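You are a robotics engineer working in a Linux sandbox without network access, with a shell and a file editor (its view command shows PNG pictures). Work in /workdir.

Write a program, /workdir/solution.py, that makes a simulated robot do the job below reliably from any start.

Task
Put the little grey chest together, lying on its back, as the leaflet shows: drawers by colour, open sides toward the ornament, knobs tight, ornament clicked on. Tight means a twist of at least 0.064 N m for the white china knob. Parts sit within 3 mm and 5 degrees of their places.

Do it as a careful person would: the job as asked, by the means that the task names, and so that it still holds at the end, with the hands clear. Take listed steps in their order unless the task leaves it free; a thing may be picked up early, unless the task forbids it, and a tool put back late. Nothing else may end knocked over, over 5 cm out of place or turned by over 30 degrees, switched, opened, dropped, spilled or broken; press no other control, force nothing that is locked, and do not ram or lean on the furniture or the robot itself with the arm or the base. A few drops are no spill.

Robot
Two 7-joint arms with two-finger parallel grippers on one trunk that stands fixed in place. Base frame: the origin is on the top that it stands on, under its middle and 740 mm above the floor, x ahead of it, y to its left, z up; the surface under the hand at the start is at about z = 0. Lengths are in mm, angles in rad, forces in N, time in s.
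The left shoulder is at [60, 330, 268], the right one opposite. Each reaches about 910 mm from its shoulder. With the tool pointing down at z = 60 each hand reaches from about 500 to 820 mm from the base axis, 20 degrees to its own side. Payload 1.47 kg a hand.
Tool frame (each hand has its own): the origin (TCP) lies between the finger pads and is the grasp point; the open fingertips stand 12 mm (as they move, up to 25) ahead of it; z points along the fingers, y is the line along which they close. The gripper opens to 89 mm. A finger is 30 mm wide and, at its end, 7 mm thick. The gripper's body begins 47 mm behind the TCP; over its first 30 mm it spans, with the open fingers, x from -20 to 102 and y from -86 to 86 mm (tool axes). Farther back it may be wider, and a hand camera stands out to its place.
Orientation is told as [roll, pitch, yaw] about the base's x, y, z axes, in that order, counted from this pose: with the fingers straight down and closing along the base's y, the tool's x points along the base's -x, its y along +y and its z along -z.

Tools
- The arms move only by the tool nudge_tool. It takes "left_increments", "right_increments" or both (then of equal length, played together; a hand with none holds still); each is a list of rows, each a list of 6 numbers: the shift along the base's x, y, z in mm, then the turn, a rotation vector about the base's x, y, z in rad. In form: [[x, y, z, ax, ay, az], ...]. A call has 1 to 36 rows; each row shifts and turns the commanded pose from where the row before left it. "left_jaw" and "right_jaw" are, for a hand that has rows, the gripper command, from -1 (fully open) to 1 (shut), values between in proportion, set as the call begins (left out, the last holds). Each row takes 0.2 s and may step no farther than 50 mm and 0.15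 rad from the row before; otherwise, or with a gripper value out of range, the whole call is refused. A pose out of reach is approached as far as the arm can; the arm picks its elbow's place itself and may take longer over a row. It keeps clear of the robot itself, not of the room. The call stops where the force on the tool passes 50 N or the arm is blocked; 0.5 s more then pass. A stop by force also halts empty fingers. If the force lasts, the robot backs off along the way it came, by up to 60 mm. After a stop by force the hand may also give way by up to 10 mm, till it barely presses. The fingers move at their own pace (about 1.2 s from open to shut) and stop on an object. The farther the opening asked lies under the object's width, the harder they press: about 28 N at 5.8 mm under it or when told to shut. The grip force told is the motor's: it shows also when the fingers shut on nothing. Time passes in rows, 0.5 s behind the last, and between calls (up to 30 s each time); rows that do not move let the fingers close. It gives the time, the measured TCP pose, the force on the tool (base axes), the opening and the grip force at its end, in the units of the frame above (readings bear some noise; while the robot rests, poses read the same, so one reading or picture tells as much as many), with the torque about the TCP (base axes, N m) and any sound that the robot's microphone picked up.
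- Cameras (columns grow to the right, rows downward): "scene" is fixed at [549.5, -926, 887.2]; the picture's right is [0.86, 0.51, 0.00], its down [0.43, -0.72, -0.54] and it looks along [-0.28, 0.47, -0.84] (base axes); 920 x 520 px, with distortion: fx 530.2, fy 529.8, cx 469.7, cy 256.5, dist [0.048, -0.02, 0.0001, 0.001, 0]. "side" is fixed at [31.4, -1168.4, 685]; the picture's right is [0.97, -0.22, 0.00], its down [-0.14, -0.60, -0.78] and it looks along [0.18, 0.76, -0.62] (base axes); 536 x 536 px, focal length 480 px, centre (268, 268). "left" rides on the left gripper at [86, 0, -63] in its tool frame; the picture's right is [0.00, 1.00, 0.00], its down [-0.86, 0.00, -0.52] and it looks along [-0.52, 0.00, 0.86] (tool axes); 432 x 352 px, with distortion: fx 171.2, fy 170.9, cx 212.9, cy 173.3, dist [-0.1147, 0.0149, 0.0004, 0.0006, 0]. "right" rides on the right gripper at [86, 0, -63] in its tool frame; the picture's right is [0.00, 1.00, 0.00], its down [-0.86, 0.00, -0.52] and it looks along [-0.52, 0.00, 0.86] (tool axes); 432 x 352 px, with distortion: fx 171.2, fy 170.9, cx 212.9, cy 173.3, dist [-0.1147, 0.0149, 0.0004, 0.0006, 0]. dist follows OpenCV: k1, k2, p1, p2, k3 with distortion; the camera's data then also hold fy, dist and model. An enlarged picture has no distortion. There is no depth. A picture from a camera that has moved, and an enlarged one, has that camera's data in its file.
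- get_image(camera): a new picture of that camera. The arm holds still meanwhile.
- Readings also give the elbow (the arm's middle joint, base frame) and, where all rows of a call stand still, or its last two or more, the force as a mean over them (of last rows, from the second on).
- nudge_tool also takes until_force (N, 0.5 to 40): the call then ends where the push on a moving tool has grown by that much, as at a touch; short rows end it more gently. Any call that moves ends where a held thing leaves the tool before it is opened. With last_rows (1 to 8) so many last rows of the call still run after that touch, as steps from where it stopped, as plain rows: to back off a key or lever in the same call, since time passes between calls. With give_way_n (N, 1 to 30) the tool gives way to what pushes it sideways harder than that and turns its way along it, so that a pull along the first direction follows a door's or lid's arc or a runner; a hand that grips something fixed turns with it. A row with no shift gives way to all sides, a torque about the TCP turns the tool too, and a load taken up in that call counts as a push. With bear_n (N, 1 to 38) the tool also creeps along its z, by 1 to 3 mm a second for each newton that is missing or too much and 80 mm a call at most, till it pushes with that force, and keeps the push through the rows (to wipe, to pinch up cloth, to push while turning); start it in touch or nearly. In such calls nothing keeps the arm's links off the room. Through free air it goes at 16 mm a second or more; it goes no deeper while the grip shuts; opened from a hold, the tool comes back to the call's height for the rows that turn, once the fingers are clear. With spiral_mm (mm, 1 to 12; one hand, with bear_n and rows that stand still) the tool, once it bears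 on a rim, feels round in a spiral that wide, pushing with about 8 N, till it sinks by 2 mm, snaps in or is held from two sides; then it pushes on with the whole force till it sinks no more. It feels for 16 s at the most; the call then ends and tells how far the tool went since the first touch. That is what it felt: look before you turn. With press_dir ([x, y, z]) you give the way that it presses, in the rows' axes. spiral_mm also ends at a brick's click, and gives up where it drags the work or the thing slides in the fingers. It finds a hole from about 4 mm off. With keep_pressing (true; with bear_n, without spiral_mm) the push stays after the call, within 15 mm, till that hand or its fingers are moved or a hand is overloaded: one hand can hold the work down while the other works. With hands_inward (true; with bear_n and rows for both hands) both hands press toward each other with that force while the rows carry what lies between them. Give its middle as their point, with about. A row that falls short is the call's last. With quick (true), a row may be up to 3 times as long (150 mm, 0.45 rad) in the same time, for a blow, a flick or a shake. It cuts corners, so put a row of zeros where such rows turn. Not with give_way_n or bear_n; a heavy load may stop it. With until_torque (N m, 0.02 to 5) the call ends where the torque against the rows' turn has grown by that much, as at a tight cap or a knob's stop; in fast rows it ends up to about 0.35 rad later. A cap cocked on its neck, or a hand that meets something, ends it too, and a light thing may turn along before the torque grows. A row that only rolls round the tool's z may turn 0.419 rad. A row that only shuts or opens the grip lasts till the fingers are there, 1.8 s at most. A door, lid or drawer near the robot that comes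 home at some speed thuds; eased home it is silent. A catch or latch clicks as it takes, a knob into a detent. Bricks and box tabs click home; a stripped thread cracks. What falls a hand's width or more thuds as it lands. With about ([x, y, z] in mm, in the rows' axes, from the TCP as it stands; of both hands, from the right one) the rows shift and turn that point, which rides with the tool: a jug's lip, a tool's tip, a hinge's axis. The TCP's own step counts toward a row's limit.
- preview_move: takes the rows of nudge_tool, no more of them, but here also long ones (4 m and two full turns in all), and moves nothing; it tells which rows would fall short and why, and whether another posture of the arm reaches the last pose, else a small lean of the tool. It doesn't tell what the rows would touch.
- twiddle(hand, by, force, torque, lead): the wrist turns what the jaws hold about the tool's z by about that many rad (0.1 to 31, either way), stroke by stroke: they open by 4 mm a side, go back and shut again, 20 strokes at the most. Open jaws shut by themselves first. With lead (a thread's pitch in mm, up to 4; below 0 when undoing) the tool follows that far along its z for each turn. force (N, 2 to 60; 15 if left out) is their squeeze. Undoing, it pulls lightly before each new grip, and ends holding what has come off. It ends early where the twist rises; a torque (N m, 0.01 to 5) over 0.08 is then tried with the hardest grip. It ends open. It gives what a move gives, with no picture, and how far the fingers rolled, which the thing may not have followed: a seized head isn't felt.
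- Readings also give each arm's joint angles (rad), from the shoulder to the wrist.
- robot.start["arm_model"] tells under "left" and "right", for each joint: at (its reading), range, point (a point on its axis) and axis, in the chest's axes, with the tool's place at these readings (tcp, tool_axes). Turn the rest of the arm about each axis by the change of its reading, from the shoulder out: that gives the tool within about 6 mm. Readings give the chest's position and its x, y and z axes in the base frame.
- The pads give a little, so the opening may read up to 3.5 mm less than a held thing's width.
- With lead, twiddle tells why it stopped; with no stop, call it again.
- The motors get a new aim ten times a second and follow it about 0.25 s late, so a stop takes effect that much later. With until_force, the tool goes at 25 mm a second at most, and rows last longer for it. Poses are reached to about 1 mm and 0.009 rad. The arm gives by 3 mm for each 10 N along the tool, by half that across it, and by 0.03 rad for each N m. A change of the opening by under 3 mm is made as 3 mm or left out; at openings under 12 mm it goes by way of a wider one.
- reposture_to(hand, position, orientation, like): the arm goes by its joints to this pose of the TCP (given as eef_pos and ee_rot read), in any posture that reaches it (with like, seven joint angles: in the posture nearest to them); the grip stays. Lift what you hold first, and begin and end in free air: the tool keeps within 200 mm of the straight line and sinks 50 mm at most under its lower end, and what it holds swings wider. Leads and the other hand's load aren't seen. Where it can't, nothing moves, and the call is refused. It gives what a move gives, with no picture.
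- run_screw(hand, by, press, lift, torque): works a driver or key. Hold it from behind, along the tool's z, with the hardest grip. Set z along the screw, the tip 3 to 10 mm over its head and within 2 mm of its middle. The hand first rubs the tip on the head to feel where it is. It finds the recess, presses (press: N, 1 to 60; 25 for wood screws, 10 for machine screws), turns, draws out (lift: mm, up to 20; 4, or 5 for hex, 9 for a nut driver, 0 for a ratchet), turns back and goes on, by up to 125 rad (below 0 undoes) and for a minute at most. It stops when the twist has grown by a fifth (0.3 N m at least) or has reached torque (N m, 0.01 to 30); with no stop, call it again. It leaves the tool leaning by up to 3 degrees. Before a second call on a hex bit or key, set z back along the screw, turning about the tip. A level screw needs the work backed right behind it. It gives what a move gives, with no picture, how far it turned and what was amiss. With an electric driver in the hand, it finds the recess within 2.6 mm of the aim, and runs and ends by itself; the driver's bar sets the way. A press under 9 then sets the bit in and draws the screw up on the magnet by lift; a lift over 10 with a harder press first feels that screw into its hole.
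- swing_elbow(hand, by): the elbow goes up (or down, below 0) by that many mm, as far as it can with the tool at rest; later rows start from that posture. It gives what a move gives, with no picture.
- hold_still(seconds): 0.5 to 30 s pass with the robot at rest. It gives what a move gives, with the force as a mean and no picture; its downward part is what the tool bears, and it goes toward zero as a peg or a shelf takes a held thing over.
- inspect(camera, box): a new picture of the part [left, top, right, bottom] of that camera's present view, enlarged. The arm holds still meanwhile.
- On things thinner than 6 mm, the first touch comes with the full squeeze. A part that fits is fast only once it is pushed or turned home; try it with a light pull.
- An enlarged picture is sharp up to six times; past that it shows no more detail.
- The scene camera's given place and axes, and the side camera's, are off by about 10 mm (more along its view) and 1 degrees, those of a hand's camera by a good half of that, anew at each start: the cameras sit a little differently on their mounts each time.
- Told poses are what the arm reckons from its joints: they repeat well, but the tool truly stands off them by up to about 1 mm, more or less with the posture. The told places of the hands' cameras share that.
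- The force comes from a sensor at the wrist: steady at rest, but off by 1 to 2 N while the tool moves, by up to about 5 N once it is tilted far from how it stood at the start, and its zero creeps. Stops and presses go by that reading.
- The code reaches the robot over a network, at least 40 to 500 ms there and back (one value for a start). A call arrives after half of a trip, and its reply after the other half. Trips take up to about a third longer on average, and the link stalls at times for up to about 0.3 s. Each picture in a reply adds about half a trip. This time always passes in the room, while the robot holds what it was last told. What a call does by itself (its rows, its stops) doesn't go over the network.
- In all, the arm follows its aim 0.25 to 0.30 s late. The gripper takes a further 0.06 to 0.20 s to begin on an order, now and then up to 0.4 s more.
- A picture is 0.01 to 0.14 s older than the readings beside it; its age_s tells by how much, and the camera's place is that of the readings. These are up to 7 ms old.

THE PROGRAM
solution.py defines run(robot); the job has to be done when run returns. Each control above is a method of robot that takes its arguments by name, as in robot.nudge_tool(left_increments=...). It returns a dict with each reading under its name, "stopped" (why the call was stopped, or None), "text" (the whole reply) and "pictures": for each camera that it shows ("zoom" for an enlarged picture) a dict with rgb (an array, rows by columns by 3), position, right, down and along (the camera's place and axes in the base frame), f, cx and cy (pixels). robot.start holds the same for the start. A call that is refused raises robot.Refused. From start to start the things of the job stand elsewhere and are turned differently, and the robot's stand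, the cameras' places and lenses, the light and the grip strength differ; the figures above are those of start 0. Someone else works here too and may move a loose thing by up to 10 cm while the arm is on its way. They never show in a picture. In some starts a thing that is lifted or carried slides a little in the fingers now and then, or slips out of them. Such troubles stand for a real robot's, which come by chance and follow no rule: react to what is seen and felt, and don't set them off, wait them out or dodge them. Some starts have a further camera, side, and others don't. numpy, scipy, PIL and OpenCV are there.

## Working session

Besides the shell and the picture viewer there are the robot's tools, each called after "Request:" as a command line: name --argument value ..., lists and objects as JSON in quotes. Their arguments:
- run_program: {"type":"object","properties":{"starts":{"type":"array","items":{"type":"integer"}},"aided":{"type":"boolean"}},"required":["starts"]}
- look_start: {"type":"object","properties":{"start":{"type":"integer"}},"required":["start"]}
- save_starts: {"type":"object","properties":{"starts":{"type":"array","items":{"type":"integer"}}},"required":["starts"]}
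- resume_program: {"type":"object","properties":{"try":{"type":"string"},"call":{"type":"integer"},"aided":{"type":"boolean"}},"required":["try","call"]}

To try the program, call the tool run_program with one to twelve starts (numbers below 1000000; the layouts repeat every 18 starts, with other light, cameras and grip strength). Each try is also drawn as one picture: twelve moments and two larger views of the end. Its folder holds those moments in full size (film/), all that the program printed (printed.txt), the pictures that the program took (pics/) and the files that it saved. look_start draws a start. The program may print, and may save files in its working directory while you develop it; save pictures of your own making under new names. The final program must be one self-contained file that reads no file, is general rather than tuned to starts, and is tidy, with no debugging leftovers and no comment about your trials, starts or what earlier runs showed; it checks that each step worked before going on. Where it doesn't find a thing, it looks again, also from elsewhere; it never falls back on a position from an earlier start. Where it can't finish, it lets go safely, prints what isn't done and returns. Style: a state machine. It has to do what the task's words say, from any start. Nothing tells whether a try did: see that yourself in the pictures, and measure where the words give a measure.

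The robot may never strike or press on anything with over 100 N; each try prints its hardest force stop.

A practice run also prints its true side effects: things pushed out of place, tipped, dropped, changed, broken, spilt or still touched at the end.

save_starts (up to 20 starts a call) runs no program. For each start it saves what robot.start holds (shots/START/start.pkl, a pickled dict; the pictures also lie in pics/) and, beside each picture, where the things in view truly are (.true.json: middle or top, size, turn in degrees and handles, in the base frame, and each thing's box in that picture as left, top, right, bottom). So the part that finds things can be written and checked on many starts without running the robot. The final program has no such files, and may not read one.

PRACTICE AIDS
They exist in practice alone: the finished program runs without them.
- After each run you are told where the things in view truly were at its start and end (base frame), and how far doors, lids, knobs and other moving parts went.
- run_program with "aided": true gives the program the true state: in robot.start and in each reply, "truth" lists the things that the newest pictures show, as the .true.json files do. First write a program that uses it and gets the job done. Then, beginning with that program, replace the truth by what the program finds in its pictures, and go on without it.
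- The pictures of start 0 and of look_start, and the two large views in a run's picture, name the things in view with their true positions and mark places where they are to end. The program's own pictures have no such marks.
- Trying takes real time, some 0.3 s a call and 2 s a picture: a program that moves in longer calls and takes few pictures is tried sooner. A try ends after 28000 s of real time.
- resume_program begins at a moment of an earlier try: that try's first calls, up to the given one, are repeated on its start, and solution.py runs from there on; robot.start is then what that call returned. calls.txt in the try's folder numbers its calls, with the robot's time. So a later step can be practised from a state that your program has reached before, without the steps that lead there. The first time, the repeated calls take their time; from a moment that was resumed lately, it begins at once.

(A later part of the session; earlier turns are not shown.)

```bash
cd /workdir && cat src/30* src/32* src/35*
```

```text
# ---------------------------------------------------------------- pictures

class View:
    """One picture of a hand camera; `mount` corrects the camera's told pose."""

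    def __init__(self, picture, mount, robot_balls):
        axes = Rotation.from_matrix(np.array([picture["right"], picture["down"], picture["along"]]).T)
        self.told, self.mount = frame(picture["position"], axes.as_matrix()), mount
        self.focal = np.array([picture["f"], picture.get("fy", picture["f"])], float)
        self.centre = np.array([picture["cx"], picture["cy"]], float)
        self.lens = np.array(picture["dist"] if picture.get("dist") is not None else np.zeros(5), float)
        self.image = cv2.GaussianBlur(np.asarray(picture["rgb"], np.float32), (0, 0), 0.7)
        self.size = np.array(self.image.shape[1::-1])
        self.gradients = [cv2.Scharr(self.image, cv2.CV_32F, dx, 1 - dx, scale=1 / 32) for dx in (1, 0)]
        self.grain = max(1.0, 1.3 * float(np.median(np.linalg.norm(self.gradients[0], axis=2))))
        self.range = self.range_to(robot_balls)

    @property
    def pose(self):
        return self.told @ self.mount

    def pixels(self, points, pose=None):
        """Where points fall in the picture; those behind the camera fall far outside."""
        local = put(inverse(self.pose if pose is None else pose), points)
        ideal = local[..., :2] / np.maximum(local[..., 2:], 1e-3)
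        squared = np.minimum((ideal ** 2).sum(axis=-1, keepdims=True), 5)
        k1, k2, p1, p2, _ = self.lens
        a, b = np.clip(ideal[..., :1], -3, 3), np.clip(ideal[..., 1:], -3, 3)
        skew = np.concatenate([2 * p1 * a * b + p2 * (squared + 2 * a * a),
                               p1 * (squared + 2 * b * b) + 2 * p2 * a * b], axis=-1)
        bent = ideal * (1 + k1 * squared + k2 * squared ** 2) + skew
        return np.clip(bent * self.focal + self.centre, -9e3, 9e3)

    def rays(self, pixels):
        matrix = np.array([[self.focal[0], 0, self.centre[0]], [0, self.focal[1], self.centre[1]], [0, 0, 1]])
        ideal = cv2.undistortPoints(np.asarray(pixels, float).reshape(-1, 1, 2), matrix, self.lens)[:, 0]
        return unit(np.c_[ideal, np.ones(len(ideal))]) @ self.pose[:3, :3].T

    def range_to(self, balls):
        """For every fourth pixel, how far the view is free of the robot."""
        grid = np.stack(np.meshgrid(np.arange(0, self.size[0], 4), np.arange(0, self.size[1], 4)), axis=-1)
        rays, to_balls = self.rays(grid + 1.5), balls[:, :3] - self.pose[:3, 3]
        ahead = rays @ to_balls.T
        hit = (ahead > balls[:, 3]) & ((to_balls ** 2).sum(axis=1) - ahead ** 2 < (balls[:, 3] + 1) ** 2)
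        return np.where(hit, ahead - balls[:, 3] / 2, 1e4).min(axis=1).reshape(grid.shape[:2])

    def sees(self, points, border=2):
        pixels = self.pixels(points)
        inside = ((pixels >= border) & (pixels <= self.size - 1 - border)).all(axis=-1)
        column, row = np.moveaxis(np.clip(pixels, 0, self.size - 1).astype(int) // 4, -1, 0)
        return inside & (np.linalg.norm(points - self.pose[:3, 3], axis=-1) < self.range[row, column])

    def sample(self, pixels, image=None, method=cv2.INTER_LINEAR):
        return cv2.remap(self.image if image is None else image, np.asarray(pixels, np.float32), None, method,
                         borderMode=cv2.BORDER_REPLICATE)


# ---------------------------------------------------------------- finding things from above

TABLE = np.array([[-80.0, -1000.0], [640.0, 860.0]])


def ramp(values, low, high):
    return np.clip((values - low) / (high - low), 0, 1)


def table_tone(view):
    """The logarithm of the table's colour in a view."""
    pixels = np.stack(np.meshgrid(np.arange(4, view.size[0], 8), np.arange(4, view.size[1], 8)), axis=-1)
    rays, eye = view.rays(pixels), view.pose[:3, 3]
    places = eye + rays * (eye[2] / np.maximum(-rays[:, 2:], 0.05))
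    on_table = view.sees(places) & (places[:, 0] > TABLE[0, 0]) & (places[:, 0] < 480) & (rays[:, 2] < -0.5)
    tones = np.log(view.sample(pixels).reshape(-1, 3)[on_table if on_table.sum() > 50 else slice(None)] + 3)
    apart = tones[:, None] - tones[::5]
    alike = (np.ptp(apart, axis=2) < 0.06) & (abs(apart[..., 1]) < 0.2)
    plain = np.exp(-np.ptp(tones[::5], axis=1) / 0.4) * np.exp(2 * tones[::5, 1])
    return np.median(tones[alike[:, np.argmax(alike.sum(axis=0) * plain)]], axis=0)


def likeness(tones, colour):
    """How much each pixel, given against the table's colour, looks like the named colour."""
    red, blue, light = tones[..., 0] - tones[..., 1], tones[..., 2] - tones[..., 1], tones.mean(axis=-1)
    if colour == "table":
        return ramp(-np.hypot(red, blue + 0.02), -0.14, -0.08) * ramp(light, -0.75, -0.55) * ramp(-light, -0.3, -0.2)
    if colour == "grey":
        return np.exp(-((red + 0.03) ** 2 + (blue - 0.12) ** 2) / 0.025) * ramp(-light, 0.15, 0.35)
    if colour == "white":
        around = cv2.medianBlur(np.clip(light * 100 + 128, 0, 255).astype(np.uint8), 31) / 100 - 1.28
        return ramp(light - np.maximum(around, -0.5), 0.03, 0.22) * ramp(-np.hypot(red - 0.02, blue - 0.02), -0.16, -0.08)
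    wanted = complex(*COLOURS[colour])
    ratio = (red + 1j * blue) / wanted
    return np.exp(-(np.angle(ratio) / 0.3) ** 2) * ramp(abs(ratio), 0.4, 0.7)


def edge_field(image, faint):
    """Each pixel's edge as a vector of twice its angle, of length 1 where the edge is clear."""
    gx, gy = (cv2.Scharr(image, cv2.CV_32F, dx, 1 - dx, scale=1 / 32).reshape(*image.shape[:2], -1) for dx in (1, 0))
    total = (gx * gx + gy * gy).sum(axis=2) + faint ** 2
    return np.array([(gx * gx - gy * gy).sum(axis=2) / total, 2 * (gx * gy).sum(axis=2) / total])


class Plan:
    """The views laid over each other on a level plane, where whatever lies in that plane is sharp."""

    def __init__(self, views, height, region=TABLE, cell=2.0):
        self.cell, self.origin = cell, region[0]
        xs, ys = (np.arange(low, high, cell) for low, high in region.T)
        self.places = np.stack(np.meshgrid(xs, ys, [height]), axis=-1)[:, :, 0]
        self.layers = []
        for view in views:
            to_eye = view.pose[:3, 3] - self.places
            away = np.linalg.norm(to_eye, axis=2)
            weight = view.sees(self.places) * (np.maximum(to_eye[..., 2], 0) / away) ** 2 * (300 / away) ** 2
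            if weight.max() > 0.01:
                tones = np.log(view.sample(view.pixels(self.places)) + 3) - table_tone(view)
                self.layers.append((tones.astype(np.float32), weight.astype(np.float32)))
        self.weight = sum(weight for _, weight in self.layers) + np.full(self.places.shape[:2], 0.005, np.float32)
        self.edges = self.mean(lambda tones: edge_field(tones, 0.012 * cell)) + np.zeros((2, 1, 1), np.float32)

    def mean(self, measure):
        return sum(measure(tones) * weight for tones, weight in self.layers) / self.weight

    def stencil(self, shape, pose):
        """The shape's top, seen from above in this pose."""
        pieces = [put(pose, piece) for piece in shape.pieces()]
        half = int((max(np.linalg.norm(piece[:, :2], axis=1).max() for piece in pieces) + 14) / self.cell)
        fine = np.zeros((8 * half + 4, 8 * half + 4), np.uint8)
        for piece in pieces:
            if piece[:, 2].max() > self.places[0, 0, 2] - 9:
                corners = np.rint((piece[:, :2] / self.cell + half) * 4 + 1.5).astype(np.int32)
                cv2.fillConvexPoly(fine, cv2.convexHull(corners), 255)
        return cv2.resize(fine, None, fx=0.25, fy=0.25, interpolation=cv2.INTER_AREA).astype(np.float32) / 255

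    def match(self, shape, rest, colour, yaws, count):
        """The best places for a shape that lies as in `rest`, as (score, pose), the best first."""
        coloured = np.float32(self.mean(lambda tones: likeness(tones, colour)))
        best, best_yaw = np.full(coloured.shape, -1.0), np.zeros(coloured.shape)
        for yaw in yaws:
            top = self.stencil(shape, flat(0, 0, 0, yaw) @ rest)
            away = ndimage.distance_transform_edt(~ndimage.binary_fill_holes(ndimage.binary_closing(top > 0.3)))
            ring = np.float32((away * self.cell > 3) & (away * self.cell < 13))
            lines = edge_field(cv2.GaussianBlur(top, (0, 0), 0.8), 0.15)
            score = cv2.filter2D(coloured, -1, top / top.sum() - 0.7 * ring / ring.sum())
            outline_score = sum(cv2.filter2D(np.float32(seen), -1, wanted / np.hypot(*lines).sum())
                                for seen, wanted in zip(self.edges, lines))
            score = np.sqrt(np.maximum(score, 0) * np.maximum(outline_score, 0))
            best_yaw[score > best], best = yaw, np.maximum(score, best)
        peaks = np.argwhere((best == ndimage.maximum_filter(best, int(30 / self.cell))) & (best > 0.1))
        peaks = sorted(map(tuple, peaks), key=lambda at: -best[at])[:count]
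        return [(best[at], flat(*self.places[at][:2], 0, best_yaw[at]) @ rest) for at in peaks]


# ---------------------------------------------------------------- fitting a shape to its edges

STANDING = np.array([7, 7, 1.5, 0.004, 0.004, 0.14])    # how far off a standing thing's guessed pose may be
MOUNT_SLACK = np.array([6, 6, 12, 0.015, 0.015, 0.015])
POSE_SLACK = np.array([0.3, 0.3, 0.3, 0.001, 0.001, 0.001])


def hidden(points, eye, shape):
    """Which points, given in a shape's frame, the shape hides from the eye."""
    if not len(shape.lines):
        steps = points[:, None] + np.arange(2.0, 30)[:, None] * unit(eye - points)[:, None]
        head = shape.rounds[0][::72]
        reach = np.interp(steps[..., 2], head[:, 2], head[:, 0] - 0.3, left=-1, right=-1)
        return (np.hypot(steps[..., 0], steps[..., 1]) < reach).any(axis=1)
    ray = np.where(abs(eye - points) < 1e-9, 1e-9, eye - points)
    covered = np.zeros(len(points), bool)
    for low, high in shape.boxes:
        one, other = (low + 0.2 - points) / ray, (high - 0.2 - points) / ray
        enters, leaves = np.minimum(one, other).max(axis=1), np.maximum(one, other).min(axis=1)
        covered |= (leaves > np.maximum(enters, 0)) & (enters < 1)
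    return covered


def spread_along(path, pixels, least):
    """Points along a path, five pixels apart in the picture."""
    run = np.r_[0, np.cumsum(np.linalg.norm(np.diff(pixels, axis=0), axis=1))]
    count = int(np.clip(run[-1] / 5, least, 250)) if run[-1] > 4 else 0
    marks = (np.arange(count) + 0.5) * run[-1] / max(count, 1)
    return np.stack([np.interp(marks, run, values) for values in path.T], axis=1)


def outline(view, camera, shape, pose, others):
    """Points on a shape's visible edges, in its frame, and the edges' directions there."""
    eye = put(inverse(pose), camera[:3, 3])
    points, tangents = [], []
    paths = np.linspace(shape.lines[:, 0], shape.lines[:, 1], 9, axis=1)
    for path, pixels in zip(paths, view.pixels(put(pose, paths), camera)):
        points.append(spread_along(path, pixels, 3))
        tangents.append(np.tile(unit(path[-1] - path[0]), (len(points[-1]), 1)))
    for body in shape.rounds:
        pixels = view.pixels(put(pose, body), camera).astype(np.float32)
        loop = cv2.convexHull(pixels, returnPoints=False).ravel()
        loop = np.r_[loop, loop[0]]
        points.append(spread_along(body[loop], pixels[loop], 10))
        tangents.append(unit(np.roll(points[-1], -1, axis=0) - np.roll(points[-1], 1, axis=0)))
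    points, tangents = np.vstack(points), np.vstack(tangents)
    places = put(pose, points)
    seen = view.sees(places, 5) & ~hidden(points, eye, shape)
    for other, other_pose in others:
        back = inverse(other_pose)
        seen &= ~hidden(put(back, places), put(back, camera[:3, 3]), other)
    return points[seen], tangents[seen]


class Edges:
    """A shape's edges as one view should show them, and how they move with each small change."""

    def __init__(self, view, camera, shape, pose, others, hinge):
        self.view = view
        points, tangents = outline(view, camera, shape, pose, others)
        places = put(pose, points)
        self.pixels = view.pixels(places, camera)
        slopes = np.stack([view.pixels(places + 0.01 * axis, camera) - self.pixels for axis in np.eye(3)], axis=2) * 100
        self.along = unit(np.einsum("nij,nj->ni", slopes, tangents @ pose[:3, :3].T))
        self.across = self.along[:, ::-1] * [-1, 1]
        pull = np.einsum("ni,nij->nj", self.across, slopes)
        self.scale = np.linalg.norm(pull, axis=1)
        self.by_pose, self.by_camera = self.slope(places, pull, hinge), -self.slope(places, pull, camera)

    def slope(self, places, pull, axes):
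        """Pixels for each mm along and rad about these axes; a slope too faint to be trusted is left out."""
        local = pull @ axes[:3, :3]
        local[abs(local) < 0.12 * self.scale[:, None]] = 0
        return np.hstack([local, np.cross(put(inverse(axes), places), local)])

    def strength(self, offsets):
        """The picture's contrast across each edge, at these offsets in pixels from it."""
        line = self.pixels[:, None] + self.across[:, None] * offsets[..., None]
        change = 0
        for aside in (-1.5, 0, 1.5):
            at = line + aside * self.along[:, None]
            for axis, gradient in enumerate(self.view.gradients):
                change = change + self.view.sample(at, gradient, cv2.INTER_CUBIC) * self.across[:, axis, None, None]
        return np.linalg.norm(change, axis=2) / (3 * self.view.grain)

    def nearest(self, reach):
        """The offset of the likeliest true edge within so many mm, and how clear that edge is."""
        span = np.maximum(reach * self.scale, 2.0)[:, None]
        steps = np.linspace(-1, 1, 25)
        contrast = self.strength(span * steps)
        peaks = (contrast[:, 1:-1] > contrast[:, :-2]) & (contrast[:, 1:-1] >= contrast[:, 2:])
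        merit = np.sqrt(contrast[:, 1:-1]) * peaks * np.exp(-1.5 * steps[1:-1] ** 2)
        best, each = merit.argmax(axis=1) + 1, np.arange(len(contrast))
        before, at, after = (contrast[each, best + k] for k in (-1, 0, 1))
        fraction = np.clip(0.5 * (before - after) / np.minimum(before - 2 * at + after, -1e-9), -1, 1)
        return span[:, 0] * (steps[best] + fraction / 12), np.clip(at / 2 - 0.5, 0, 1) * (merit.max(axis=1) > 0)


def twist(change):
    return frame(change[:3], turn(change[3:]))


def best_shift(all_edges, slack, size):
    """Tries a grid of shifts and turns in the three loosest directions and returns the best one."""
    extent = slack * [1, 1, 1, size, size, size]
    loose = [i for i in np.argsort(-extent)[:3] if extent[i] > 2]
    grid = np.zeros((15 ** len(loose), 6))
    grid[:, loose] = np.array(list(itertools.product(np.linspace(-1.4, 1.4, 15), repeat=len(loose)))) * slack[loose]
    reach, merit = 2.5 * extent.max(), np.zeros(len(grid))
    for edges in all_edges:
        contrast = edges.strength(edges.scale[:, None] * np.linspace(-reach, reach, 121))
        peaks = (contrast >= ndimage.maximum_filter1d(contrast, 3, axis=1)) * np.clip(contrast / 4 - 0.25, 0, 1)
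        peaks = np.minimum(ndimage.gaussian_filter1d(peaks, 3.5, axis=1) * 8.8, 1)
        some = np.arange(len(peaks))[::len(peaks) // 400 + 1]
        moved = grid @ (edges.by_pose[some] / edges.scale[some, None]).T
        merit += peaks[some, np.clip(np.rint(moved / reach * 60 + 60), 0, 120).astype(int)].sum(axis=1)
    return grid[np.argmax(merit * (1 - 0.01 * ((grid / slack) ** 2).sum(axis=1)))]


@dataclass
class Fit:
    pose: np.ndarray
    support: float = 0.0       # the share of the visible edges, upright and level alike, that the pictures bear out
    count: int = 0             # how many edge points were visible
    mount: np.ndarray = None

    @property
    def evidence(self):
        return (self.support - 0.45) * self.count


def fit(views, shape, guess, slack=STANDING, others=(), hinge=None, calibrate=False):
    """Moves a shape from a guess till its edges lie on those in the views.

    `slack` tells how far it may shift along and turn about the axes of `hinge`.
    With `calibrate`, the mount of the views' camera is fitted too.
    """
    hinge = frame(put(guess, shape.middle)) if hinge is None else hinge
    held = inverse(hinge) @ guess
    spread = np.concatenate([slack] + ([MOUNT_SLACK] + [POSE_SLACK] * len(views) if calibrate else []))
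    state, size = np.zeros(len(spread)), norm((shape.high - shape.low)[:2]) / 2

    def edges_now():
        moved, found = hinge @ twist(state[:6]), []
        for i, view in enumerate(views):
            camera = view.pose @ twist(state[6:12] + state[12 + 6 * i:18 + 6 * i]) if calibrate else view.pose
            edges = Edges(view, camera, shape, moved @ held, others, moved)
            edges.index = i
            found += [edges] if len(edges.pixels) >= 6 else []
        return found

    state[:6] = best_shift(edges_now(), slack, size) if not calibrate else 0
    result = Fit(guess)
    for reach in (12, 12, 4, 3, 2, 1.5, 1, 1) if calibrate else (2.5, 1.5, 1, 0.8):
        slopes, offsets, clear, noise, all_edges = [], [], [], [], edges_now()
        for edges in all_edges:
            slope = np.zeros((len(edges.pixels), len(state)))
            slope[:, :6] = edges.by_pose
            if calibrate:
                slope[:, 6:12] = slope[:, 12 + 6 * edges.index:18 + 6 * edges.index] = edges.by_camera
            slopes.append(slope)
            if reach > 10:
                offsets.append(edges.by_pose @ best_shift([edges], STANDING * [1.3, 1.3, 1, 1, 1, 0.4], size))
                clear.append(np.ones(len(slope)))
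            else:
                for found, value in zip((offsets, clear), edges.nearest(reach)):
                    found.append(value)
            noise.append(np.hypot(0.35, 0.12 * edges.scale))
        if not slopes:
            return Fit(guess)
        slope, offset, clear, noise = np.vstack(slopes), *map(np.concatenate, (offsets, clear, noise))
        borne = np.minimum(2 * clear, 1) * (abs(offset) < 2.5 * noise)
        upright = np.concatenate([abs(edges.across[:, 0]) > 0.7 for edges in all_edges])
        support = np.average(borne, weights=np.where(upright, (~upright).sum(), upright.sum()) + 3)
        step = np.zeros(len(state))
        for _ in range(6):
            weight = 0.2 * clear / noise ** 2 / (1 + ((offset - slope @ step) / (noise * (1 + reach))) ** 2) ** 2
            normal = slope.T @ (slope * weight[:, None]) + np.diag(spread ** -2.0)
            step = np.linalg.solve(normal, slope.T @ (weight * offset) - state / spread ** 2)
        state += step
        result = Fit(hinge @ twist(state[:6]) @ held, support, len(borne))
    result.mount = views[0].mount @ twist(state[6:12]) if calibrate else None
    return result
```

```bash
cd /workdir && cat src/40* src/50*
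```

```text
# ---------------------------------------------------------------- what is known of the bench

FIRM = STANDING * [0.15, 0.15, 0.5, 0.4, 0.4, 0.06]     # for a thing whose pose is nearly known


def region_round(pose, reach):
    return np.clip(pose[:2, 3] + [[-reach], [reach]], *TABLE)


def nearest_views(views, shape, pose, count=3):
    middle = put(pose, [shape.middle])
    showing = [view for view in views if view.sees(middle, 12)[0]]
    return sorted(showing, key=lambda view: norm(view.pose[:3, 3] - middle[0]))[:count]


class Bench:
    """Where the chest and its parts were last seen."""

    def __init__(self):
        self.chest = None
        self.parts = leaflet()
        self.free_spots = []

    def assembly(self, without=None):
        return joined([(CHEST, np.eye(4))] + [(part.kind.shape, part.seat) for part in self.parts
                                              if part.seated and part is not without])

    def loose(self, without=None):
        return [(part.kind.shape, part.pose) for part in self.parts
                if not part.seated and part.pose is not None and part is not without]

    def things(self, without=None):
        return ([] if self.chest is None else [(self.assembly(without), self.chest)]) + self.loose(without)

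    def find_chest(self, views, region=TABLE):
        """Looks for the chest in these views and tells whether it is there."""
        shape = self.assembly()
        found = Plan(views, RIM, region, 4).match(CHEST, np.eye(4), "grey", np.arange(0, math.tau, 0.08), 3)
        fits = [fit(nearest_views(views, shape, pose, 1), shape, pose, STANDING * [1.5, 1.5, 3, 1, 1, 0.5])
                for score, pose in found if score > 0.75 * found[0][0]]
        best = max(fits, key=lambda one: one.support, default=None)
        note("   chest", np.array([s for s, _ in found]), np.array([f.support for f in fits]))  #DEV
        if best and best.support > 0.5:
            self.chest = slid(np.eye(4), best.pose)
        return bool(best and best.support > 0.5)

    def taken(self, place, part):
        """Whether a place lies within the outline of some other thing."""
        for shape, pose in self.things(part):
            local = put(inverse(pose), place)[:2]
            if (local > shape.low[:2] - 8).all() and (local < shape.high[:2] + 8).all():
                return True
        return False

    def best_fit(self, part, views, guess, slack=STANDING):
        """Fits a part near a guess, trying each way round that looks alike from above."""
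        upright, middle = guess[2, 2] > 0.99, frame(put(guess, part.kind.shape.middle))
        count = (4 if part.kind is DRAWERS else 1) if upright else 2
        guesses = [middle @ flat(0, 0, 0, k * math.tau / count) @ inverse(middle) @ guess for k in range(count)]
        slack = slack if upright else np.maximum(slack, [0, 0, 1.5, 0.04, 0.04, 0])
        fits = [(fit(views, part.kind.shape, pose, slack, self.things(part)), pose) for pose in guesses]
        best, pose = max(fits, key=lambda one: one[0].evidence)
        best.pose = slid(pose, best.pose)
        return best

    def find(self, part, views, region=TABLE, plans=None):
        """Looks for a loose part in these views and tells whether it is there.

        With `plans`, a store of the views' plans by their height, it is looked for only as it is supplied.
        """
        kind, shape, found = part.kind, part.kind.shape, []
        rests = [frame(Z * kind.stands)] + [shape.lying(up) for up, _ in kind.rests[not kind.stands:] if plans is None]
        plans = {} if plans is None else plans
        for rest in rests:
            top = round(put(rest, np.vstack(shape.pieces()[kind is DRAWERS:]))[:, 2].max() - 3 * (kind is KNOBS))
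            plans[top] = plans.get(top) or Plan(views, top, region)
            yaws = [0] if kind is KNOBS and abs(rest[2, 2]) > 0.99 else np.arange(0, math.pi, 4 / shape.high[0])
            found += plans[top].match(shape, rest, part.colour, yaws, 14)
        found = [(score * ramp(-norm(pose[:3, 3] - self.chest[:3, 3]), -1500, -450), pose, put(pose, shape.middle))
                 for score, pose in found]
        found = sorted((one for one in found if one[0] > 0.4 and not self.taken(one[2], part)), key=lambda one: -one[0])
        while found:
            alike = [one for one in found if norm((one[2] - found[0][2])[:2]) < 28]
            found = [one for one in found if not any(one is other for other in alike)]
            fits = [self.best_fit(part, nearest_views(views, shape, pose), pose) for _, pose, _ in alike]
            best = max(fits, key=lambda one: one.evidence)
            if best.support > 0.45 and not self.taken(put(best.pose, shape.middle), part):
                part.pose = best.pose
                return True
        return False

    def map_free_spots(self, views):
        """Notes the places on the bench that are bare for a good way round."""
        plan = Plan(views, 0, np.array([[100.0, -700.0], [480.0, 700.0]]), 5)
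        bare = ndimage.distance_transform_edt(plan.mean(lambda tones: likeness(tones, "table")) > 0.45) * plan.cell
        spots = plan.places[::6, ::6][bare[::6, ::6] > 35]
        self.free_spots = sorted(spots, key=lambda spot: norm(spot - [300, 0, 0]))


# ---------------------------------------------------------------- choosing an arm and a grip

LEANS = (0, 0.3, -0.3, 0.55, -0.55, 0.8, -0.8, -1.05)


def grips(pose, holds, leans=(0,)):
    """The ways to take a part that lies in this pose, as (hold, the tool's pose in the part's frame)."""
    for hold, side, lean in itertools.product(holds, (-math.pi / 2, math.pi / 2), leans):
        across = pose[:3, :3] @ hold.across
        if abs(across[2]) < 0.15:
            pinch = pointing_down(put(pose, hold.centre), bearing(across) + side, lean)
            yield hold, inverse(pose) @ pinch @ frame(Z * (6 - fingertips_ahead(hold.width)))


def lean_of(pose):
    return math.acos(np.clip(-pose[2, 2], -1, 1))


def at_entry(part, seat, twin=0.0):
    """A part's pose as it first meets a seat."""
    return seat @ flat(0, 0, part.kind.entry - part.seat[2, 3], twin)


@dataclass
class Errand:
    """How a part is to be taken, and where it is then put: into its seat or aside on the bench."""
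    hold: Hold
    grip: np.ndarray
    pick: Reach
    place: Reach = None
    twin: float = 0.0
    aside: np.ndarray = None

    @property
    def merit(self):
        """Room at both ends counts for it; turning the joints, above all rolling the forearm over, against."""
        return self.pick.merit + self.place.merit - abs(self.pick.joints - self.place.joints) @ [1, 1, 1, 1, 8, 1, 1]


class Planner:
    """Finds errands that the arms have room for."""

    def __init__(self, arms, bench):
        self.arms, self.bench = arms, bench
        self.parked = {arm: arm.solve(pointing_down(arm.base + 500 * heading(2.3 * arm.side) + 330 * Z,
                                                    2.3 * arm.side), 0.0) for arm in arms}
        self.failed = []    # reaches that the arm could not follow

    def other(self, arm):
        return self.arms[arm is self.arms[0]]

    def room(self, arm, things):
        return Room(arm, self.other(arm), self.parked[self.other(arm)], things)

    def reach(self, room, goal, opening, beyond=(), like=0.0):
        """Like Room.reach, but with the forearm's roll near `like`, and not in a way that has failed before."""
        nearby = [old for old in self.failed if old.arm is room.arm and apart(old.goal, goal, 0) < 25
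                  and norm(old.goal[:3, 2] - goal[:3, 2]) < 0.2]
        rolls = [roll for roll in Arm.ROLLS[:5 if goal[2, 2] < -0.99 else None]
                 if sum(1 + (apart(old.goal, goal, 100) < 40) for old in nearby if abs(old.joints[4] - roll) < 1) < 2]
        reach = room.reach(goal, opening, beyond, sorted(rolls, key=lambda roll: abs(roll - like) > 2))
        if reach:
            reach.merit -= 15 * len(nearby)
        return reach

    def to_seat(self, part, errand, known=None):
        """The errand with the best way on into the part's seat, or None; `known` stores the ways by their turn."""
        arm, like, errands, known = errand.pick.arm, errand.pick.joints[4], [], {} if known is None else known
        for twin in part.kind.twins:
            goal = at_entry(part, self.bench.chest @ part.seat, twin) @ errand.grip
            key = round(math.degrees(yaw_of(goal))) % 360, round(like)
            if key not in known:
                beyond = [shifted(goal, Z * max(part.seat[2, 3] - part.kind.entry, -55))]
                beyond += [beyond[0] @ flat(0, 0, 0, roll) for roll in (0.6, 1.2, 1.8, 2.5) if part.kind is KNOBS]
                known[key] = self.reach(self.room(arm, self.bench.loose(part)), goal, errand.hold.opening, beyond, like)
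            errands += [replace(errand, place=known[key], twin=twin, aside=None)] if known[key] else []
        return max(errands, default=None, key=lambda one: one.merit)

    def straight(self, part, pose):
        """The best errand that takes a part from this pose right into its seat, or None."""
        errands = []
        for arm in self.arms if pose[2, 2] > 0.99 else ():
            room, known = self.room(arm, self.bench.things(part)), {}
            for hold, grip in grips(pose, part.kind.holds):
                pick = self.reach(room, pose @ grip, hold.opening)
                errands.append(pick and self.to_seat(part, Errand(hold, grip, pick), known))
        return max(filter(None, errands), default=None, key=lambda one: one.merit)

    def to_bench(self, part, errand, rest):
        """The errand with a way on to a free spot, where the part is to lie in this rest, or None."""
        room, shape = self.room(errand.pick.arm, self.bench.things(part)), part.kind.shape
        spots = [spot for spot in self.bench.free_spots if min(norm(spot - base) for base in room.bases) > 230
                 and room.gap(np.array([[*spot[:2], 30, 0]])) > 55]
        for spot in spots[:14]:
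            errands = []
            for yaw in np.arange(8) * math.tau / 8:
                pose = flat(*spot, yaw) @ rest
                if room.gap(np.c_[put(pose, shape.corners), np.zeros(8)]) > 25:
                    place = self.reach(room, pose @ errand.grip, errand.hold.opening, like=errand.pick.joints[4])
                    errands += [replace(errand, place=place, aside=pose)] if place else []
            for best in sorted(errands, key=lambda one: -one.merit)[:2]:
                if rest[2, 2] < 0.99 or self.straight(part, best.aside):
                    return best
        return None

    def by_way_of_bench(self, part):
        """The best errand that brings a part out into the open, and nearer to upright if it has toppled, or None."""
        kind, choices = part.kind, []
        turns = max(kind.rests, key=lambda rest: unit(rest[0]) @ part.pose[2, :3])[1]
        rests = [kind.shape.lying(up) for up, left in kind.rests if left == max(turns - 1, 0)]
        for arm in self.arms:
            room, itself = self.room(arm, self.bench.things(part)), self.room(arm, [(kind.shape, part.pose)])
            for (hold, deepest), rest in itertools.product(grips(part.pose, kind.holds + kind.spare_holds, LEANS), rests):
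                if abs(rest[2, :3] @ hold.across) > 0.15 or lean_of(rest @ deepest) > 1.2:
                    continue
                for back in (0, 3, 5):
                    grip = deepest @ frame(-Z * back)
                    pick = self.reach(room, part.pose @ grip, hold.opening)
                    if pick and itself.gap(carried(pick.goal, hand_balls(hold.opening))) > 1:
                        cost = 8 * (lean_of(pick.goal) ** 2 + lean_of(rest @ grip) ** 2) + back
                        choices.append((pick.merit - cost - 8 * (hold in kind.spare_holds), Errand(hold, grip, pick), rest))
                        break
        errands = (self.to_bench(part, *choice[1:]) for choice in sorted(choices, key=lambda one: -one[0])[:10])
        return next(filter(None, errands), None)

    def errand(self, part):
        errand = self.straight(part, part.pose)
        if not errand or errand.pick.merit < 5:
            detour = self.by_way_of_bench(part)
            if detour and (not errand or detour.pick.merit > errand.pick.merit + 15):
                errand = detour
        if not errand:
            raise Setback(f"no hand has room to take the {part.name} to its seat")
        return errand
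```

```bash
cd /workdir && cat src/60*; cat dev/wrap.py dev/build.py dev/ed.py
```

```text
# ---------------------------------------------------------------- the job

# From where a hand looks over its half of the bench: x, distance from the middle, side of its camera.
SURVEY = [(240, 580, math.pi), (380, 700, 0), (380, 380, 0), (380, 90, 0), (250, 130, math.pi)]
# By how much the aim is shifted, in the seat's axes, at each try to enter it.
TRIES = [(0, 0), (0, 0), (0, 0.8), (0, -0.8), (0.9, 0), (-0.9, 0), (0.7, 0.7), (-0.7, -0.7), (0.7, -0.7), (-0.7, 0.7)]
TIGHT = 0.12        # N m, well over the 0.064 that is asked
SNAP_FORCE = 34.0


class State(Enum):
    SURVEY = auto()
    NEXT = auto()
    SEARCH = auto()
    PICK = auto()
    SET_ASIDE = auto()
    CARRY = auto()
    AIM = auto()
    INSERT = auto()
    TIGHTEN = auto()
    CLICK = auto()
    CHECK = auto()
    RECOVER = auto()
    FINISH = auto()
    STOP = auto()


class Job:
    """The state machine: each state is the method of its name and returns the next state."""

    def __init__(self, robot):
        self.robot = robot
        self.arms = [Arm(robot, name) for name in ("left", "right")]
        self.bench = Bench()
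        self.planner = Planner(self.arms, self.bench)
        self.part = self.errand = self.arm = self.trouble = None
        self.seat = None    # the part's seat as last sighted from the working hand
        self.tries = 0      # to enter that seat

    def run(self, state=State.SURVEY):
        while state is not State.STOP:
            snapshot(self, state)  #DEV
            try:
                state = getattr(self, state.name.lower())()
            except (Setback, self.robot.Refused) as trouble:
                print(f"{state.name.lower()}: {trouble}")
                note(f"!!! {state.name.lower()}: {trouble}")  #DEV
                self.trouble = trouble
                state = State.STOP if state is State.FINISH else State.RECOVER
        missing = [part.name for part in self.bench.parts if not part.done]
        print("Not done: " + ", ".join(missing) if missing else "The chest is put together.")

    # ---- looking and crossing

    def look(self, arm):
        arm.view = View(self.robot.get_image(camera=arm.name)["pictures"][arm.name], arm.mount, self.robot_balls())
        return arm.view

    def robot_balls(self):
        return np.vstack([arm.body() for arm in self.arms])

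    def look_closely(self, arm, points):
        """Enlarged pictures of the part of the last one that shows these points; two if it is tall."""
        size, views = arm.view.size, []
        pixels = np.clip(arm.view.pixels(points), 0, size)
        low, high = pixels.min(axis=0), pixels.max(axis=0)
        width, height = (high - low) / size
        count = 2 if height > max(0.5, 1.5 * width) else 1
        half = size / 2 * np.clip(max(width, height / count), 0.18, 0.8)
        for k in range(count):
            middle = np.clip(low + (high - low) * [0.5, (k + 0.5) / count], half, size - half)
            box = np.rint(np.r_[middle - half, middle + half]).astype(int).tolist()
            picture = self.robot.inspect(camera=arm.name, box=box)["pictures"]["zoom"]
            views.append(View(picture, arm.mount, self.robot_balls()))
        return views

    def rise(self, arm):
        """Takes a hand back up the way it came down."""
        reach, arm.way_in = arm.way_in, None
        if reach:
            sunk = put(inverse(reach.near), arm.pose[:3, 3])[2]
            if sunk > 5:
                arm.go(shifted(arm.aim, -sunk * reach.near[:3, 2]), 14)
            if norm(reach.high[:3, 3] - arm.pose[:3, 3]) > 20:
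                arm.go(frame(reach.high[:3, 3], arm.aim[:3, :3]))

    def cross(self, arm, joints, goal=None):
        """Brings an arm to a posture high above the bench."""
        self.rise(arm)
        other = self.planner.other(arm)
        balls = hand_balls(arm.width)
        if arm.load:
            balls = np.vstack([balls, np.c_[put(arm.held, arm.load.kind.shape.corners), np.full(8, 5)]])
        room = Room(arm, other, other.joints, self.bench.things(arm.load))
        for passed in range(3):
            for way in itertools.islice(room.ways(joints, balls), passed, passed + 1):
                try:
                    for posture in way:
                        arm.reposture(posture, goal if posture is joints else None)
                    return
                except self.robot.Refused as refusal:
                    note("   refused", refusal)  #DEV
                    self.trouble = refusal
        raise Blocked(f"the {arm.name} arm finds no way across")

    def park(self, arm):
        if abs(arm.joints - self.planner.parked[arm]).max() > 0.3:
            self.cross(arm, self.planner.parked[arm])

    def come_near(self, reach):
        """Brings a hand down to where it stands off from a pose."""
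        arm = reach.arm
        self.park(self.planner.other(arm))
        try:
            self.cross(arm, reach.joints, reach.high)
            rows = [difference(b, a).tolist() for a, b in ((arm.aim, reach.near), (reach.near, reach.goal))]
            preview = self.robot.preview_move(**{f"{arm.name}_increments": rows})
            if preview.get(f"{arm.name} hand would fall short"):
                raise Blocked(preview["text"])
            arm.way_in = reach
            if apart(reach.near, arm.pose, 100) > 15:
                arm.go(reach.near)
        except Blocked:
            self.planner.failed.append(reach)
            raise

    def look_from(self, arm, pose):
        """A picture with the tool in this pose, or None if the arm has no room for that."""
        joints = next((joints for joints in (arm.solve(pose, roll) for roll in Arm.ROLLS[:3])
                       if joints is not None), None)
        if joints is None or (self.planner.room(arm, self.bench.things()).gaps(joints, hand_balls(89)) < 15).any():
            return None
        self.park(self.planner.other(arm))
        try:
            self.cross(arm, joints, pose)
        except Blocked:
            return None
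        return self.look(arm)

    # ---- states

    def survey(self):
        """Looks over the bench, fits the cameras to the chest and finds the parts."""
        for arm in self.arms:
            x, y, _ = arm.pose[:3, 3]
            arm.go(frame((min(x, 400), y, 340), arm.pose[:3, :3]), 40)
        for arm in sorted(self.arms, key=lambda arm: arm.side * arm.pose[1, 3]):
            self.park(arm)
        views = {}
        for arm in self.arms:
            looks = (self.look_from(arm, pointing_down((x, y * arm.side, 330), side)) for x, y, side in SURVEY)
            views[arm] = [view for view in looks if view]
        everything = sum(views.values(), [])
        if not self.bench.find_chest(everything):
            raise Setback("the chest is not in sight")
        nearer, farther = sorted(self.arms, key=lambda arm: norm(arm.base - self.bench.chest[:3, 3]))
        self.calibrate(nearer, views[nearer], STANDING * [1, 1, 0.3, 0.3, 0.3, 1])
        self.calibrate(farther, views[farther], np.array([0.6, 0.6, 0.5, 0.002, 0.002, 0.003]))
        plans = {}
        for part in self.bench.parts:
            self.bench.find(part, everything, plans=plans)
        self.bench.map_free_spots(everything)
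        return State.NEXT

    def calibrate(self, arm, survey_views, slack):
        """Finds how a camera truly sits on its hand, from pictures of the chest taken all round it."""
        middle, views = put(self.bench.chest, Z * RIM), []
        toward = math.atan2(*(middle - arm.base)[1::-1])
        for side in toward + np.array([0.0, 1.5, 3.0, -1.5]):
            for lean, back in itertools.product((0, 0.3), (0, 70, 140, 210)):
                pose = shifted(pointing_down(middle, side, lean) @ frame(-Z * 135), -back * heading(toward))
                pose[:3, 3] += 25 * heading(side) + 20 * Z * (back > 0)
                view = self.look_from(arm, pose)
                if view:
                    views.append(view)
                    break
        views += [view for view in survey_views if view.sees(put(self.bench.chest, CHEST.corners)).sum() >= 6]
        result = fit(views, CHEST, self.bench.chest, slack, calibrate=True)
        note("   mount", arm.name, len(views), round(result.support, 2), result.mount[:3, 3].round(2), (1e3 * turn_of(result.mount[:3, :3])).round(1), result.pose[:3, 3].round(2))  #DEV
        if result.support < 0.6:
            raise Setback(f"the {arm.name} camera's pictures of the chest do not agree")
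        arm.mount = result.mount
        self.bench.chest = flat(*result.pose[:2, 3], 0, yaw_of(result.pose))
        for view in survey_views:
            view.mount = arm.mount

    def next(self):
        self.part = next((part for part in self.bench.parts if not part.done), None)
        if self.part is None:
            return State.FINISH
        return State.SEARCH if self.part.pose is None else State.PICK

    def search(self):
        """Looks for the part round where it was last seen, then over all of the bench."""
        part, views = self.part, []
        last = self.bench.chest[:3, 3] if part.pose is None else part.pose[:3, 3]
        part.pose = None
        stations = [(arm, pointing_down((x, y * arm.side, 330), side)) for arm in self.arms for x, y, side in SURVEY]
        for arm, pose in sorted(stations, key=lambda station: norm(station[1][:3, 3] - last)):
            view = self.look_from(arm, pose)
            views += [view] if view else []
            if len(views) in (3, len(stations)) and self.bench.find(part, views):
                return State.PICK
        raise Lost(f"the {part.name} is not in sight")

    def pick(self):
        """Looks at the part from close by, closes the fingers on it and lifts it."""
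        part, kind = self.part, self.part.kind
        errand = self.errand = self.planner.errand(part)
        arm = self.arm = errand.pick.arm
        note("   errand", arm.name, errand.pick.joints.round(2), round(errand.pick.merit), round(errand.place.merit), errand.aside is not None)  #DEV
        self.rise(arm)
        arm.set_opening(kind.opening)
        self.come_near(errand.pick)
        views = [self.look(arm)]
        seen = self.bench.best_fit(part, views, part.pose, STANDING * [1, 1, 0.3, 1, 1, 1])
        note("   seen", round(seen.support, 2), seen.count, difference(seen.pose, part.pose).round(3))  #DEV
        if seen.support < 0.5:
            if not self.bench.find(part, views, region_round(part.pose, 190)):
                raise Lost(f"the {part.name} is not where it was")
            return State.PICK
        views += self.look_closely(arm, put(seen.pose, kind.shape.surround(10)))
        seen = fit(views, kind.shape, seen.pose, FIRM, self.bench.things(part))
        moved = difference(seen.pose, part.pose)
        part.pose = flat(*seen.pose[:2, 3], kind.stands, yaw_of(part.pose if kind is KNOBS else seen.pose))
        if norm(moved[:3]) > 15 or abs(moved[5]) > 0.3:
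            return State.PICK
        goal = part.pose @ errand.grip
        arm.go(goal @ frame(-Z * 32), 12, until_force=15)
        arm.go(goal, 4, until_force=6)
        arm.set_opening(0)
        note("   grip", arm.width, round(seen.support, 2), (inverse(goal) @ arm.pose)[:3, 3].round(2), arm.reading("force"))  #DEV
        if abs(arm.width - kind.width) > 2.5:
            raise Lost(f"the fingers closed to {arm.width:.0f} mm, not on the {part.name}")
        off = put(inverse(errand.grip), Z * (kind.tips + 6))
        arm.held = inverse(errand.grip)
        arm.held[[0, 2], 3] += (put(inverse(arm.pose) @ part.pose, Z * (kind.tips + 6)) - off)[[0, 2]]
        arm.load, arm.gripped = part, arm.width
        self.rise(arm)
        return State.CARRY if errand.aside is None else State.SET_ASIDE

    def set_aside(self):
        """Stands the part on a free spot, to be taken again."""
        arm, part = self.arm, self.part
        self.come_near(self.errand.place)
        goal = self.errand.aside @ inverse(arm.held)
        arm.go(shifted(goal, 12 * Z), 6, until_force=8)
        arm.move(shifted(goal, -3 * Z), 0.7, until_force=3)
        part.pose, arm.load = self.errand.aside, None
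        arm.set_opening(part.kind.opening)
        return State.PICK

    def sight_chest(self, views, slack):
        """Fits the chest with what is in it to these views."""
        held = [(self.part.kind.shape, self.arm.pose @ self.arm.held)] if self.arm.load else []
        return fit(views, self.bench.assembly(self.part), self.bench.chest, slack, held + self.bench.loose(self.part))

    def carry(self):
        """Brings the part over the chest and makes sure that the chest is still there."""
        self.come_near(self.errand.place)
        chest = self.sight_chest([self.look(self.arm)], STANDING * [1, 1, 0.5, 0.5, 0.5, 0.4])
        note("   chest", round(chest.support, 2), chest.count, difference(chest.pose, self.bench.chest).round(3))  #DEV
        if chest.support < 0.5:
            raise Setback("the chest is not where it was")
        self.bench.chest = flat(*chest.pose[:2, 3], 0, yaw_of(chest.pose))
        self.seat, self.tries = self.bench.chest @ self.part.seat, 0
        return State.AIM

    def entry_pose(self):
        """The tool's pose at which the held part meets its seat."""
        return at_entry(self.part, self.seat, self.errand.twin) @ inverse(self.arm.held)

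    def aim(self):
        """Holds the part over its seat and measures both in the same pictures."""
        arm, hover = self.arm, Z * self.part.kind.hover
        for _ in range(3):
            self.measure_grip([self.look(arm)] if self.tries else [arm.view], 6)
            arm.go(shifted(self.entry_pose(), hover), 12, until_force=10)
            views = [self.look(arm)]
            seat_top = put(self.seat, self.part.kind.shape.surround(0)) * [1, 1, 0] + Z * self.part.kind.entry
            views += self.look_closely(arm, np.vstack([put(arm.pose @ arm.held, self.part.kind.shape.surround(14)),
                                                       seat_top]))
            self.measure_grip(views, 3)
            self.measure_seat(views)
            if apart(shifted(self.entry_pose(), hover), arm.pose, 70) < 4:
                return State.INSERT
        raise Setback(f"the {self.part.name} does not stay still in the fingers")

    def measure_grip(self, views, slide):
        """Finds how the part sits in the fingers, where it may have slid by about so many mm."""
        arm, part = self.arm, self.part
        slack = np.array([2.1, 1.0, slide, 0.004, min(0.04, part.kind.shape.high[0] / 1000), 0.004])
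        held = fit(views, part.kind.shape, arm.pose @ arm.held, slack,
                   hinge=arm.pose @ frame(Z * (fingertips_ahead(arm.width) - 6)))
        note("   held", round(held.support, 2), held.count, difference(inverse(arm.pose) @ held.pose, inverse(self.errand.grip)).round(3))  #DEV
        if held.support < 0.35:
            raise Setback(f"the {part.name} cannot be made out in the fingers")
        arm.held = inverse(arm.pose) @ held.pose

    def measure_seat(self, views):
        """Finds the part's seat: for a knob, the stud of its drawer."""
        arm, part, bench = self.arm, self.part, self.bench
        chest = self.sight_chest(views, FIRM)
        note("   chest", round(chest.support, 2), chest.count, difference(chest.pose, bench.chest).round(3))  #DEV
        if chest.support < 0.45:
            raise Setback("the chest is not where it was")
        self.seat = chest.pose @ part.seat
        if part.kind is KNOBS:
            drawer = fit(views, DRAWER, self.seat @ frame(-Z * 70), np.array([0.8, 0.8, 0.2, 0.001, 0.001, 0.015]),
                         [(KNOB, arm.pose @ arm.held), (bench.assembly(), chest.pose)])
            note("   drawer", round(drawer.support, 2), drawer.count, difference(drawer.pose @ frame(Z * 70), self.seat).round(3))  #DEV
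            self.seat[:3, 3] = put(drawer.pose, Z * 70)
        self.seat = flat(*self.seat[:3, 3], yaw_of(self.seat))
        bench.chest = flat(*chest.pose[:2, 3], 0, yaw_of(chest.pose))

    def insert(self):
        """Lowers the part into its seat and lets go; where it catches, it is lifted and aimed anew."""
        arm, part, kind = self.arm, self.part, self.part.kind
        entry = shifted(self.entry_pose(), self.seat[:3, :2] @ TRIES[self.tries])
        top = entry[2, 3]
        arm.settle(shifted(entry, 2.5 * Z), put(arm.held, kind.shape.corners[::2]), 0.5)
        note("   aimed", self.foot_error(), arm.reading("force"), arm.reading("ft_torque"))  #DEV
        tips = put(entry, [(x, 0, fingertips_ahead(arm.width)) for x in (-15, 15)])[:, 2].min()
        way = min(tips - (self.seat[2, 3] - part.seat[2, 3]) - kind.floor, kind.entry - part.seat[2, 3] + 2)
        free_torque = arm.reading("ft_torque")
        entered = arm.sink_to(top - min(way, 4), 0.6, until_force=3)
        entered = entered and norm((arm.reading("ft_torque") - free_torque)[:2]) < 0.1
        note("   first", entered, self.foot_error(), arm.reading("force"), arm.reading("ft_torque"))  #DEV
        if entered and way > 4:
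            arm.sink_to(top - way, 2, until_force=8)
            note("   down", self.foot_error(), arm.reading("force"), arm.reading("ft_torque"), bool(arm.reply["stopped"]))  #DEV
        if top - arm.pose[2, 3] < kind.home and kind is KNOBS:
            arm.rows([np.zeros(6)] * 2, bear_n=8, spiral_mm=3)
            note("   spiral", self.foot_error(), arm.reply["stopped"])  #DEV
        elif top - arm.pose[2, 3] < kind.home and entered:
            ring = np.array([(math.cos(a), math.sin(a), 0, 0, 0, 0) for a in np.arange(16) * math.tau / 8])
            arm.rows(np.diff(1.2 * ring, axis=0, prepend=0, append=0), bear_n=6)
            note("   wiggle", self.foot_error(), arm.reading("force"))  #DEV
        if top - arm.pose[2, 3] < kind.home or not (entered or kind is KNOBS):
            arm.sink_to(top + kind.hover, 5)
            self.tries += 1
            if self.tries == len(TRIES):
                raise Setback(f"the {part.name} does not go in")
            return State.AIM
        part.seated, arm.load = True, None
        if kind is KNOBS:
            return State.TIGHTEN
        if arm.pose[2, 3] < top - way - 0.7:
            arm.sink_to(top - way, 2)
        arm.set_opening(kind.width + 10)
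        return State.CLICK if kind is ORNAMENTS else State.CHECK

    def foot_error(self):  #DEV
        e = inverse(at_entry(self.part, self.seat, self.errand.twin)) @ self.arm.pose @ self.arm.held  #DEV
        return np.r_[e[:3, 3], 1e3 * turn_of(e[:3, :3])].round(1)  #DEV
  #DEV
    def tighten(self):
        """Screws the knob down till the wrist feels it tight."""
        arm = self.arm
        for angle in (2, 12, 12, 12, 12, 12):
            reply = arm.call("twiddle", hand=arm.name, by=angle, lead=1, torque=TIGHT)
            note("   twiddle", self.foot_error(), reply.get("fingers rolled"), reply.get("strokes"), reply["stopped"])  #DEV
            if reply["stopped"]:
                return State.CHECK
            arm.go(pointing_down([*self.seat[:2, 3], arm.aim[2, 3]], yaw_of(self.errand.place.goal)), 4)
        raise Setback(f"the {self.part.name} does not come tight")

    def press(self, force=None):
        """Touches the part's top with the fingertips, then pushes with this force, if any.

        Returns how far the top then stands above its place, and what the robot reported meanwhile.
        """
        arm, part = self.arm, self.part
        x, opening = part.kind.press
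        level = part.seat[2, 3] + part.kind.shape.high[2] + fingertips_ahead(opening)
        clear = max(put(arm.pose @ arm.held, part.kind.shape.corners)[:, 2].max() + fingertips_ahead(0), level) + 6
        arm.go(frame(put(self.seat, x * X) * [1, 1, 0] + clear * Z, arm.aim[:3, :3]), 10)
        arm.set_opening(opening)
        arm.sink_to(level - 6, 1.5, until_force=4)
        report = arm.reply["text"]
        if force:
            report += arm.rows([np.zeros(6)] * 10, bear_n=force)["text"]
        note("   press", force, round(arm.pose[2, 3] - level, 2), arm.reading("force"), [l for l in report.split("\n") if "heard" in l])  #DEV
        return arm.pose[2, 3] - level, report

    def click(self):
        """Presses the ornament onto its pegs till it snaps."""
        if "snap" not in self.press(SNAP_FORCE)[1]:
            raise Setback("the ornament did not click")
        self.part.done = True
        return State.NEXT

    def check(self):
        """Feels whether the part's top is where it belongs, and pushes it home if it stands proud."""
        proud, _ = self.press()
        if proud > 2 and self.part.kind is not KNOBS:
            proud, _ = self.press(15)
        if abs(proud) > 2.5:
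            raise Setback(f"the top of the {self.part.name} is {proud:.0f} mm off its level")
        self.part.done = True
        return State.NEXT

    def recover(self):
        part = self.part
        if part is None or part.seated or part.setbacks >= 3 or any(arm.load for arm in self.arms):
            return State.FINISH
        part.setbacks += 1
        for arm in self.arms:
            if arm.way_in:
                arm.set_opening(part.kind.opening)
                self.rise(arm)
        return State.SEARCH if isinstance(self.trouble, Lost) else State.NEXT

    def finish(self):
        for arm in self.arms:
            self.park(arm)
        return State.STOP


def run(robot):
    Job(robot).run()


# ---- dev only: call log ----
import json as _json, time as _time, traceback as _tb, pickle as _pk, io as _io, base64 as _b64, zlib as _zl
np.set_printoptions(suppress=True, linewidth=250, precision=3, legacy='1.25') if np.__version__ >= '2' else np.set_printoptions(suppress=True, linewidth=250, precision=3)
class _Logged:
    def __init__(s, robot):
        s._r = robot; s.start = robot.start; s.Refused = robot.Refused; s._f = open('log.jsonl', 'w'); s._n = 0; s._ok = 0; s.clock = robot.start['clock']
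        s._t0 = _time.time(); s.truth = robot.start.get('truth'); s._put('start', {}, robot.start, 0); s._notes = open('notes.txt', 'w'); s._snaps = {}
    def _put(s, name, kw, r, dt):
        d = {k: v for k, v in r.items() if k not in ('pictures',)}
        d['pictures'] = {c: {k: v for k, v in p.items() if k != 'rgb'} for c, p in (r.get('pictures') or {}).items()}
        if r.get('truth'): s.truth = r['truth']
        s.clock = r.get('clock', s.clock)
        s._f.write(_json.dumps(dict(n=s._n, name=name, kw=kw, reply=d, dt=round(dt, 2), t=round(_time.time() - s._t0, 1)), default=lambda o: o.tolist() if hasattr(o, 'tolist') else str(o)) + '\n'); s._f.flush()
    def __getattr__(s, name):
        def call(**kw):
            t = _time.time(); s._n += 1
            try: r = getattr(s._r, name)(**kw)
            except s.Refused as e:
                s._put(name, kw, {'refused': str(e)}, _time.time() - t); raise
            s._ok += 1; s._put(name, kw, r, _time.time() - t); return r
        return call
def note(*a): print(*a, file=LOG._notes, flush=True)
def _consts(): return {k: v for k, v in globals().items() if isinstance(v, (Kind, Shape))}
def _freeze(job):
    names = {id(v): k for k, v in _consts().items()}
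    class P(_pk.Pickler):
        def persistent_id(s, o):
            if id(o) in names: return names[id(o)]
            if o is job.robot: return 'robot'
            if isinstance(o, (View, BaseException)) or (isinstance(o, dict) and 'rgb' in o): return 'none'
            if isinstance(o, type) and globals().get(o.__name__) is o: return 'class ' + o.__name__
    f = _io.BytesIO(); P(f).dump(job.__dict__); return _zl.compress(f.getvalue())
def _thaw(data, robot):
    class U(_pk.Unpickler):
        def persistent_load(s, k): return robot if k == 'robot' else None if k == 'none' else globals()[k.split()[-1]]
    return U(_io.BytesIO(_zl.decompress(data))).load()
def snapshot(job, state):
    note(f"[{LOG.clock:.0f}s n{LOG._n} c{LOG._ok} r{_time.time() - LOG._t0:.0f}] {state.name}", job.part.name if job.part else "")
    LOG._snaps[LOG._ok, state.name] = _freeze(job)
    _pk.dump(LOG._snaps, open('snaps.pkl', 'wb'))
_run = run
def run(robot):
    global LOG
    LOG = _Logged(robot)
    try:
        if 'RESUME' in globals():
            LOG._ok = RESUME[0]; job = Job(LOG); job.__dict__.update(_thaw(_b64.b64decode(RESUME[2]), LOG))
            for arm in job.arms: arm.reply = robot.start if 'left_eef_pos' in robot.start else arm.reply
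            globals().get('probe', lambda job, state: job.run(state))(job, State[RESUME[1]])
        else: _run(LOG)
    except Exception: print(_tb.format_exc()); note(_tb.format_exc())
    print('real time', round(_time.time() - LOG._t0), 'calls', LOG._n)
"""build.py dev|lib|final [extra.py ...] [RUN:call:STATE]"""
import sys,glob,pickle,base64
parts=sorted(glob.glob('/workdir/src/*.py'))
mode=sys.argv[1] if len(sys.argv)>1 else 'dev'
txt=''.join(open(p).read() for p in parts)
wrap=open('/workdir/dev/wrap.py').read()
open('/workdir/dev/lib.py','w').write(txt+wrap+'\ndef note(*a):\n    if NOTES: print(*a)\nNOTES=False\n')
for extra in sys.argv[2:]:
    if ':' in extra:
        run,call,state=extra.split(':'); data=pickle.load(open(f'/workdir/runs/{run}/snaps.pkl','rb'))[int(call),state]
        txt+=f'\nRESUME=({call},{state!r},{base64.b64encode(data).decode()!r})\n'
    else: txt+='\n'+open(extra).read()
if mode=='dev': txt+=wrap
elif mode!='lib': txt=''.join(l for l in txt.splitlines(True) if not l.rstrip().endswith('#DEV'))
compile(txt,'solution.py','exec')
if mode!='lib': open('/workdir/solution.py','w').write(txt)
print(len(txt.splitlines()),'lines')
def sub(p,*pairs):
    p='/workdir/src/'+p; s=open(p).read()
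    for a,b in zip(pairs[::2],pairs[1::2]):
        assert s.count(a)==1,(p,a,s.count(a)); s=s.replace(a,b)
    open(p,'w').write(s)
def between(p,a,b,new):
    p='/workdir/src/'+p; s=open(p).read(); i=s.index(a); j=s.index(b,i) if b else len(s)
    open(p,'w').write(s[:i]+new+s[j:])
```

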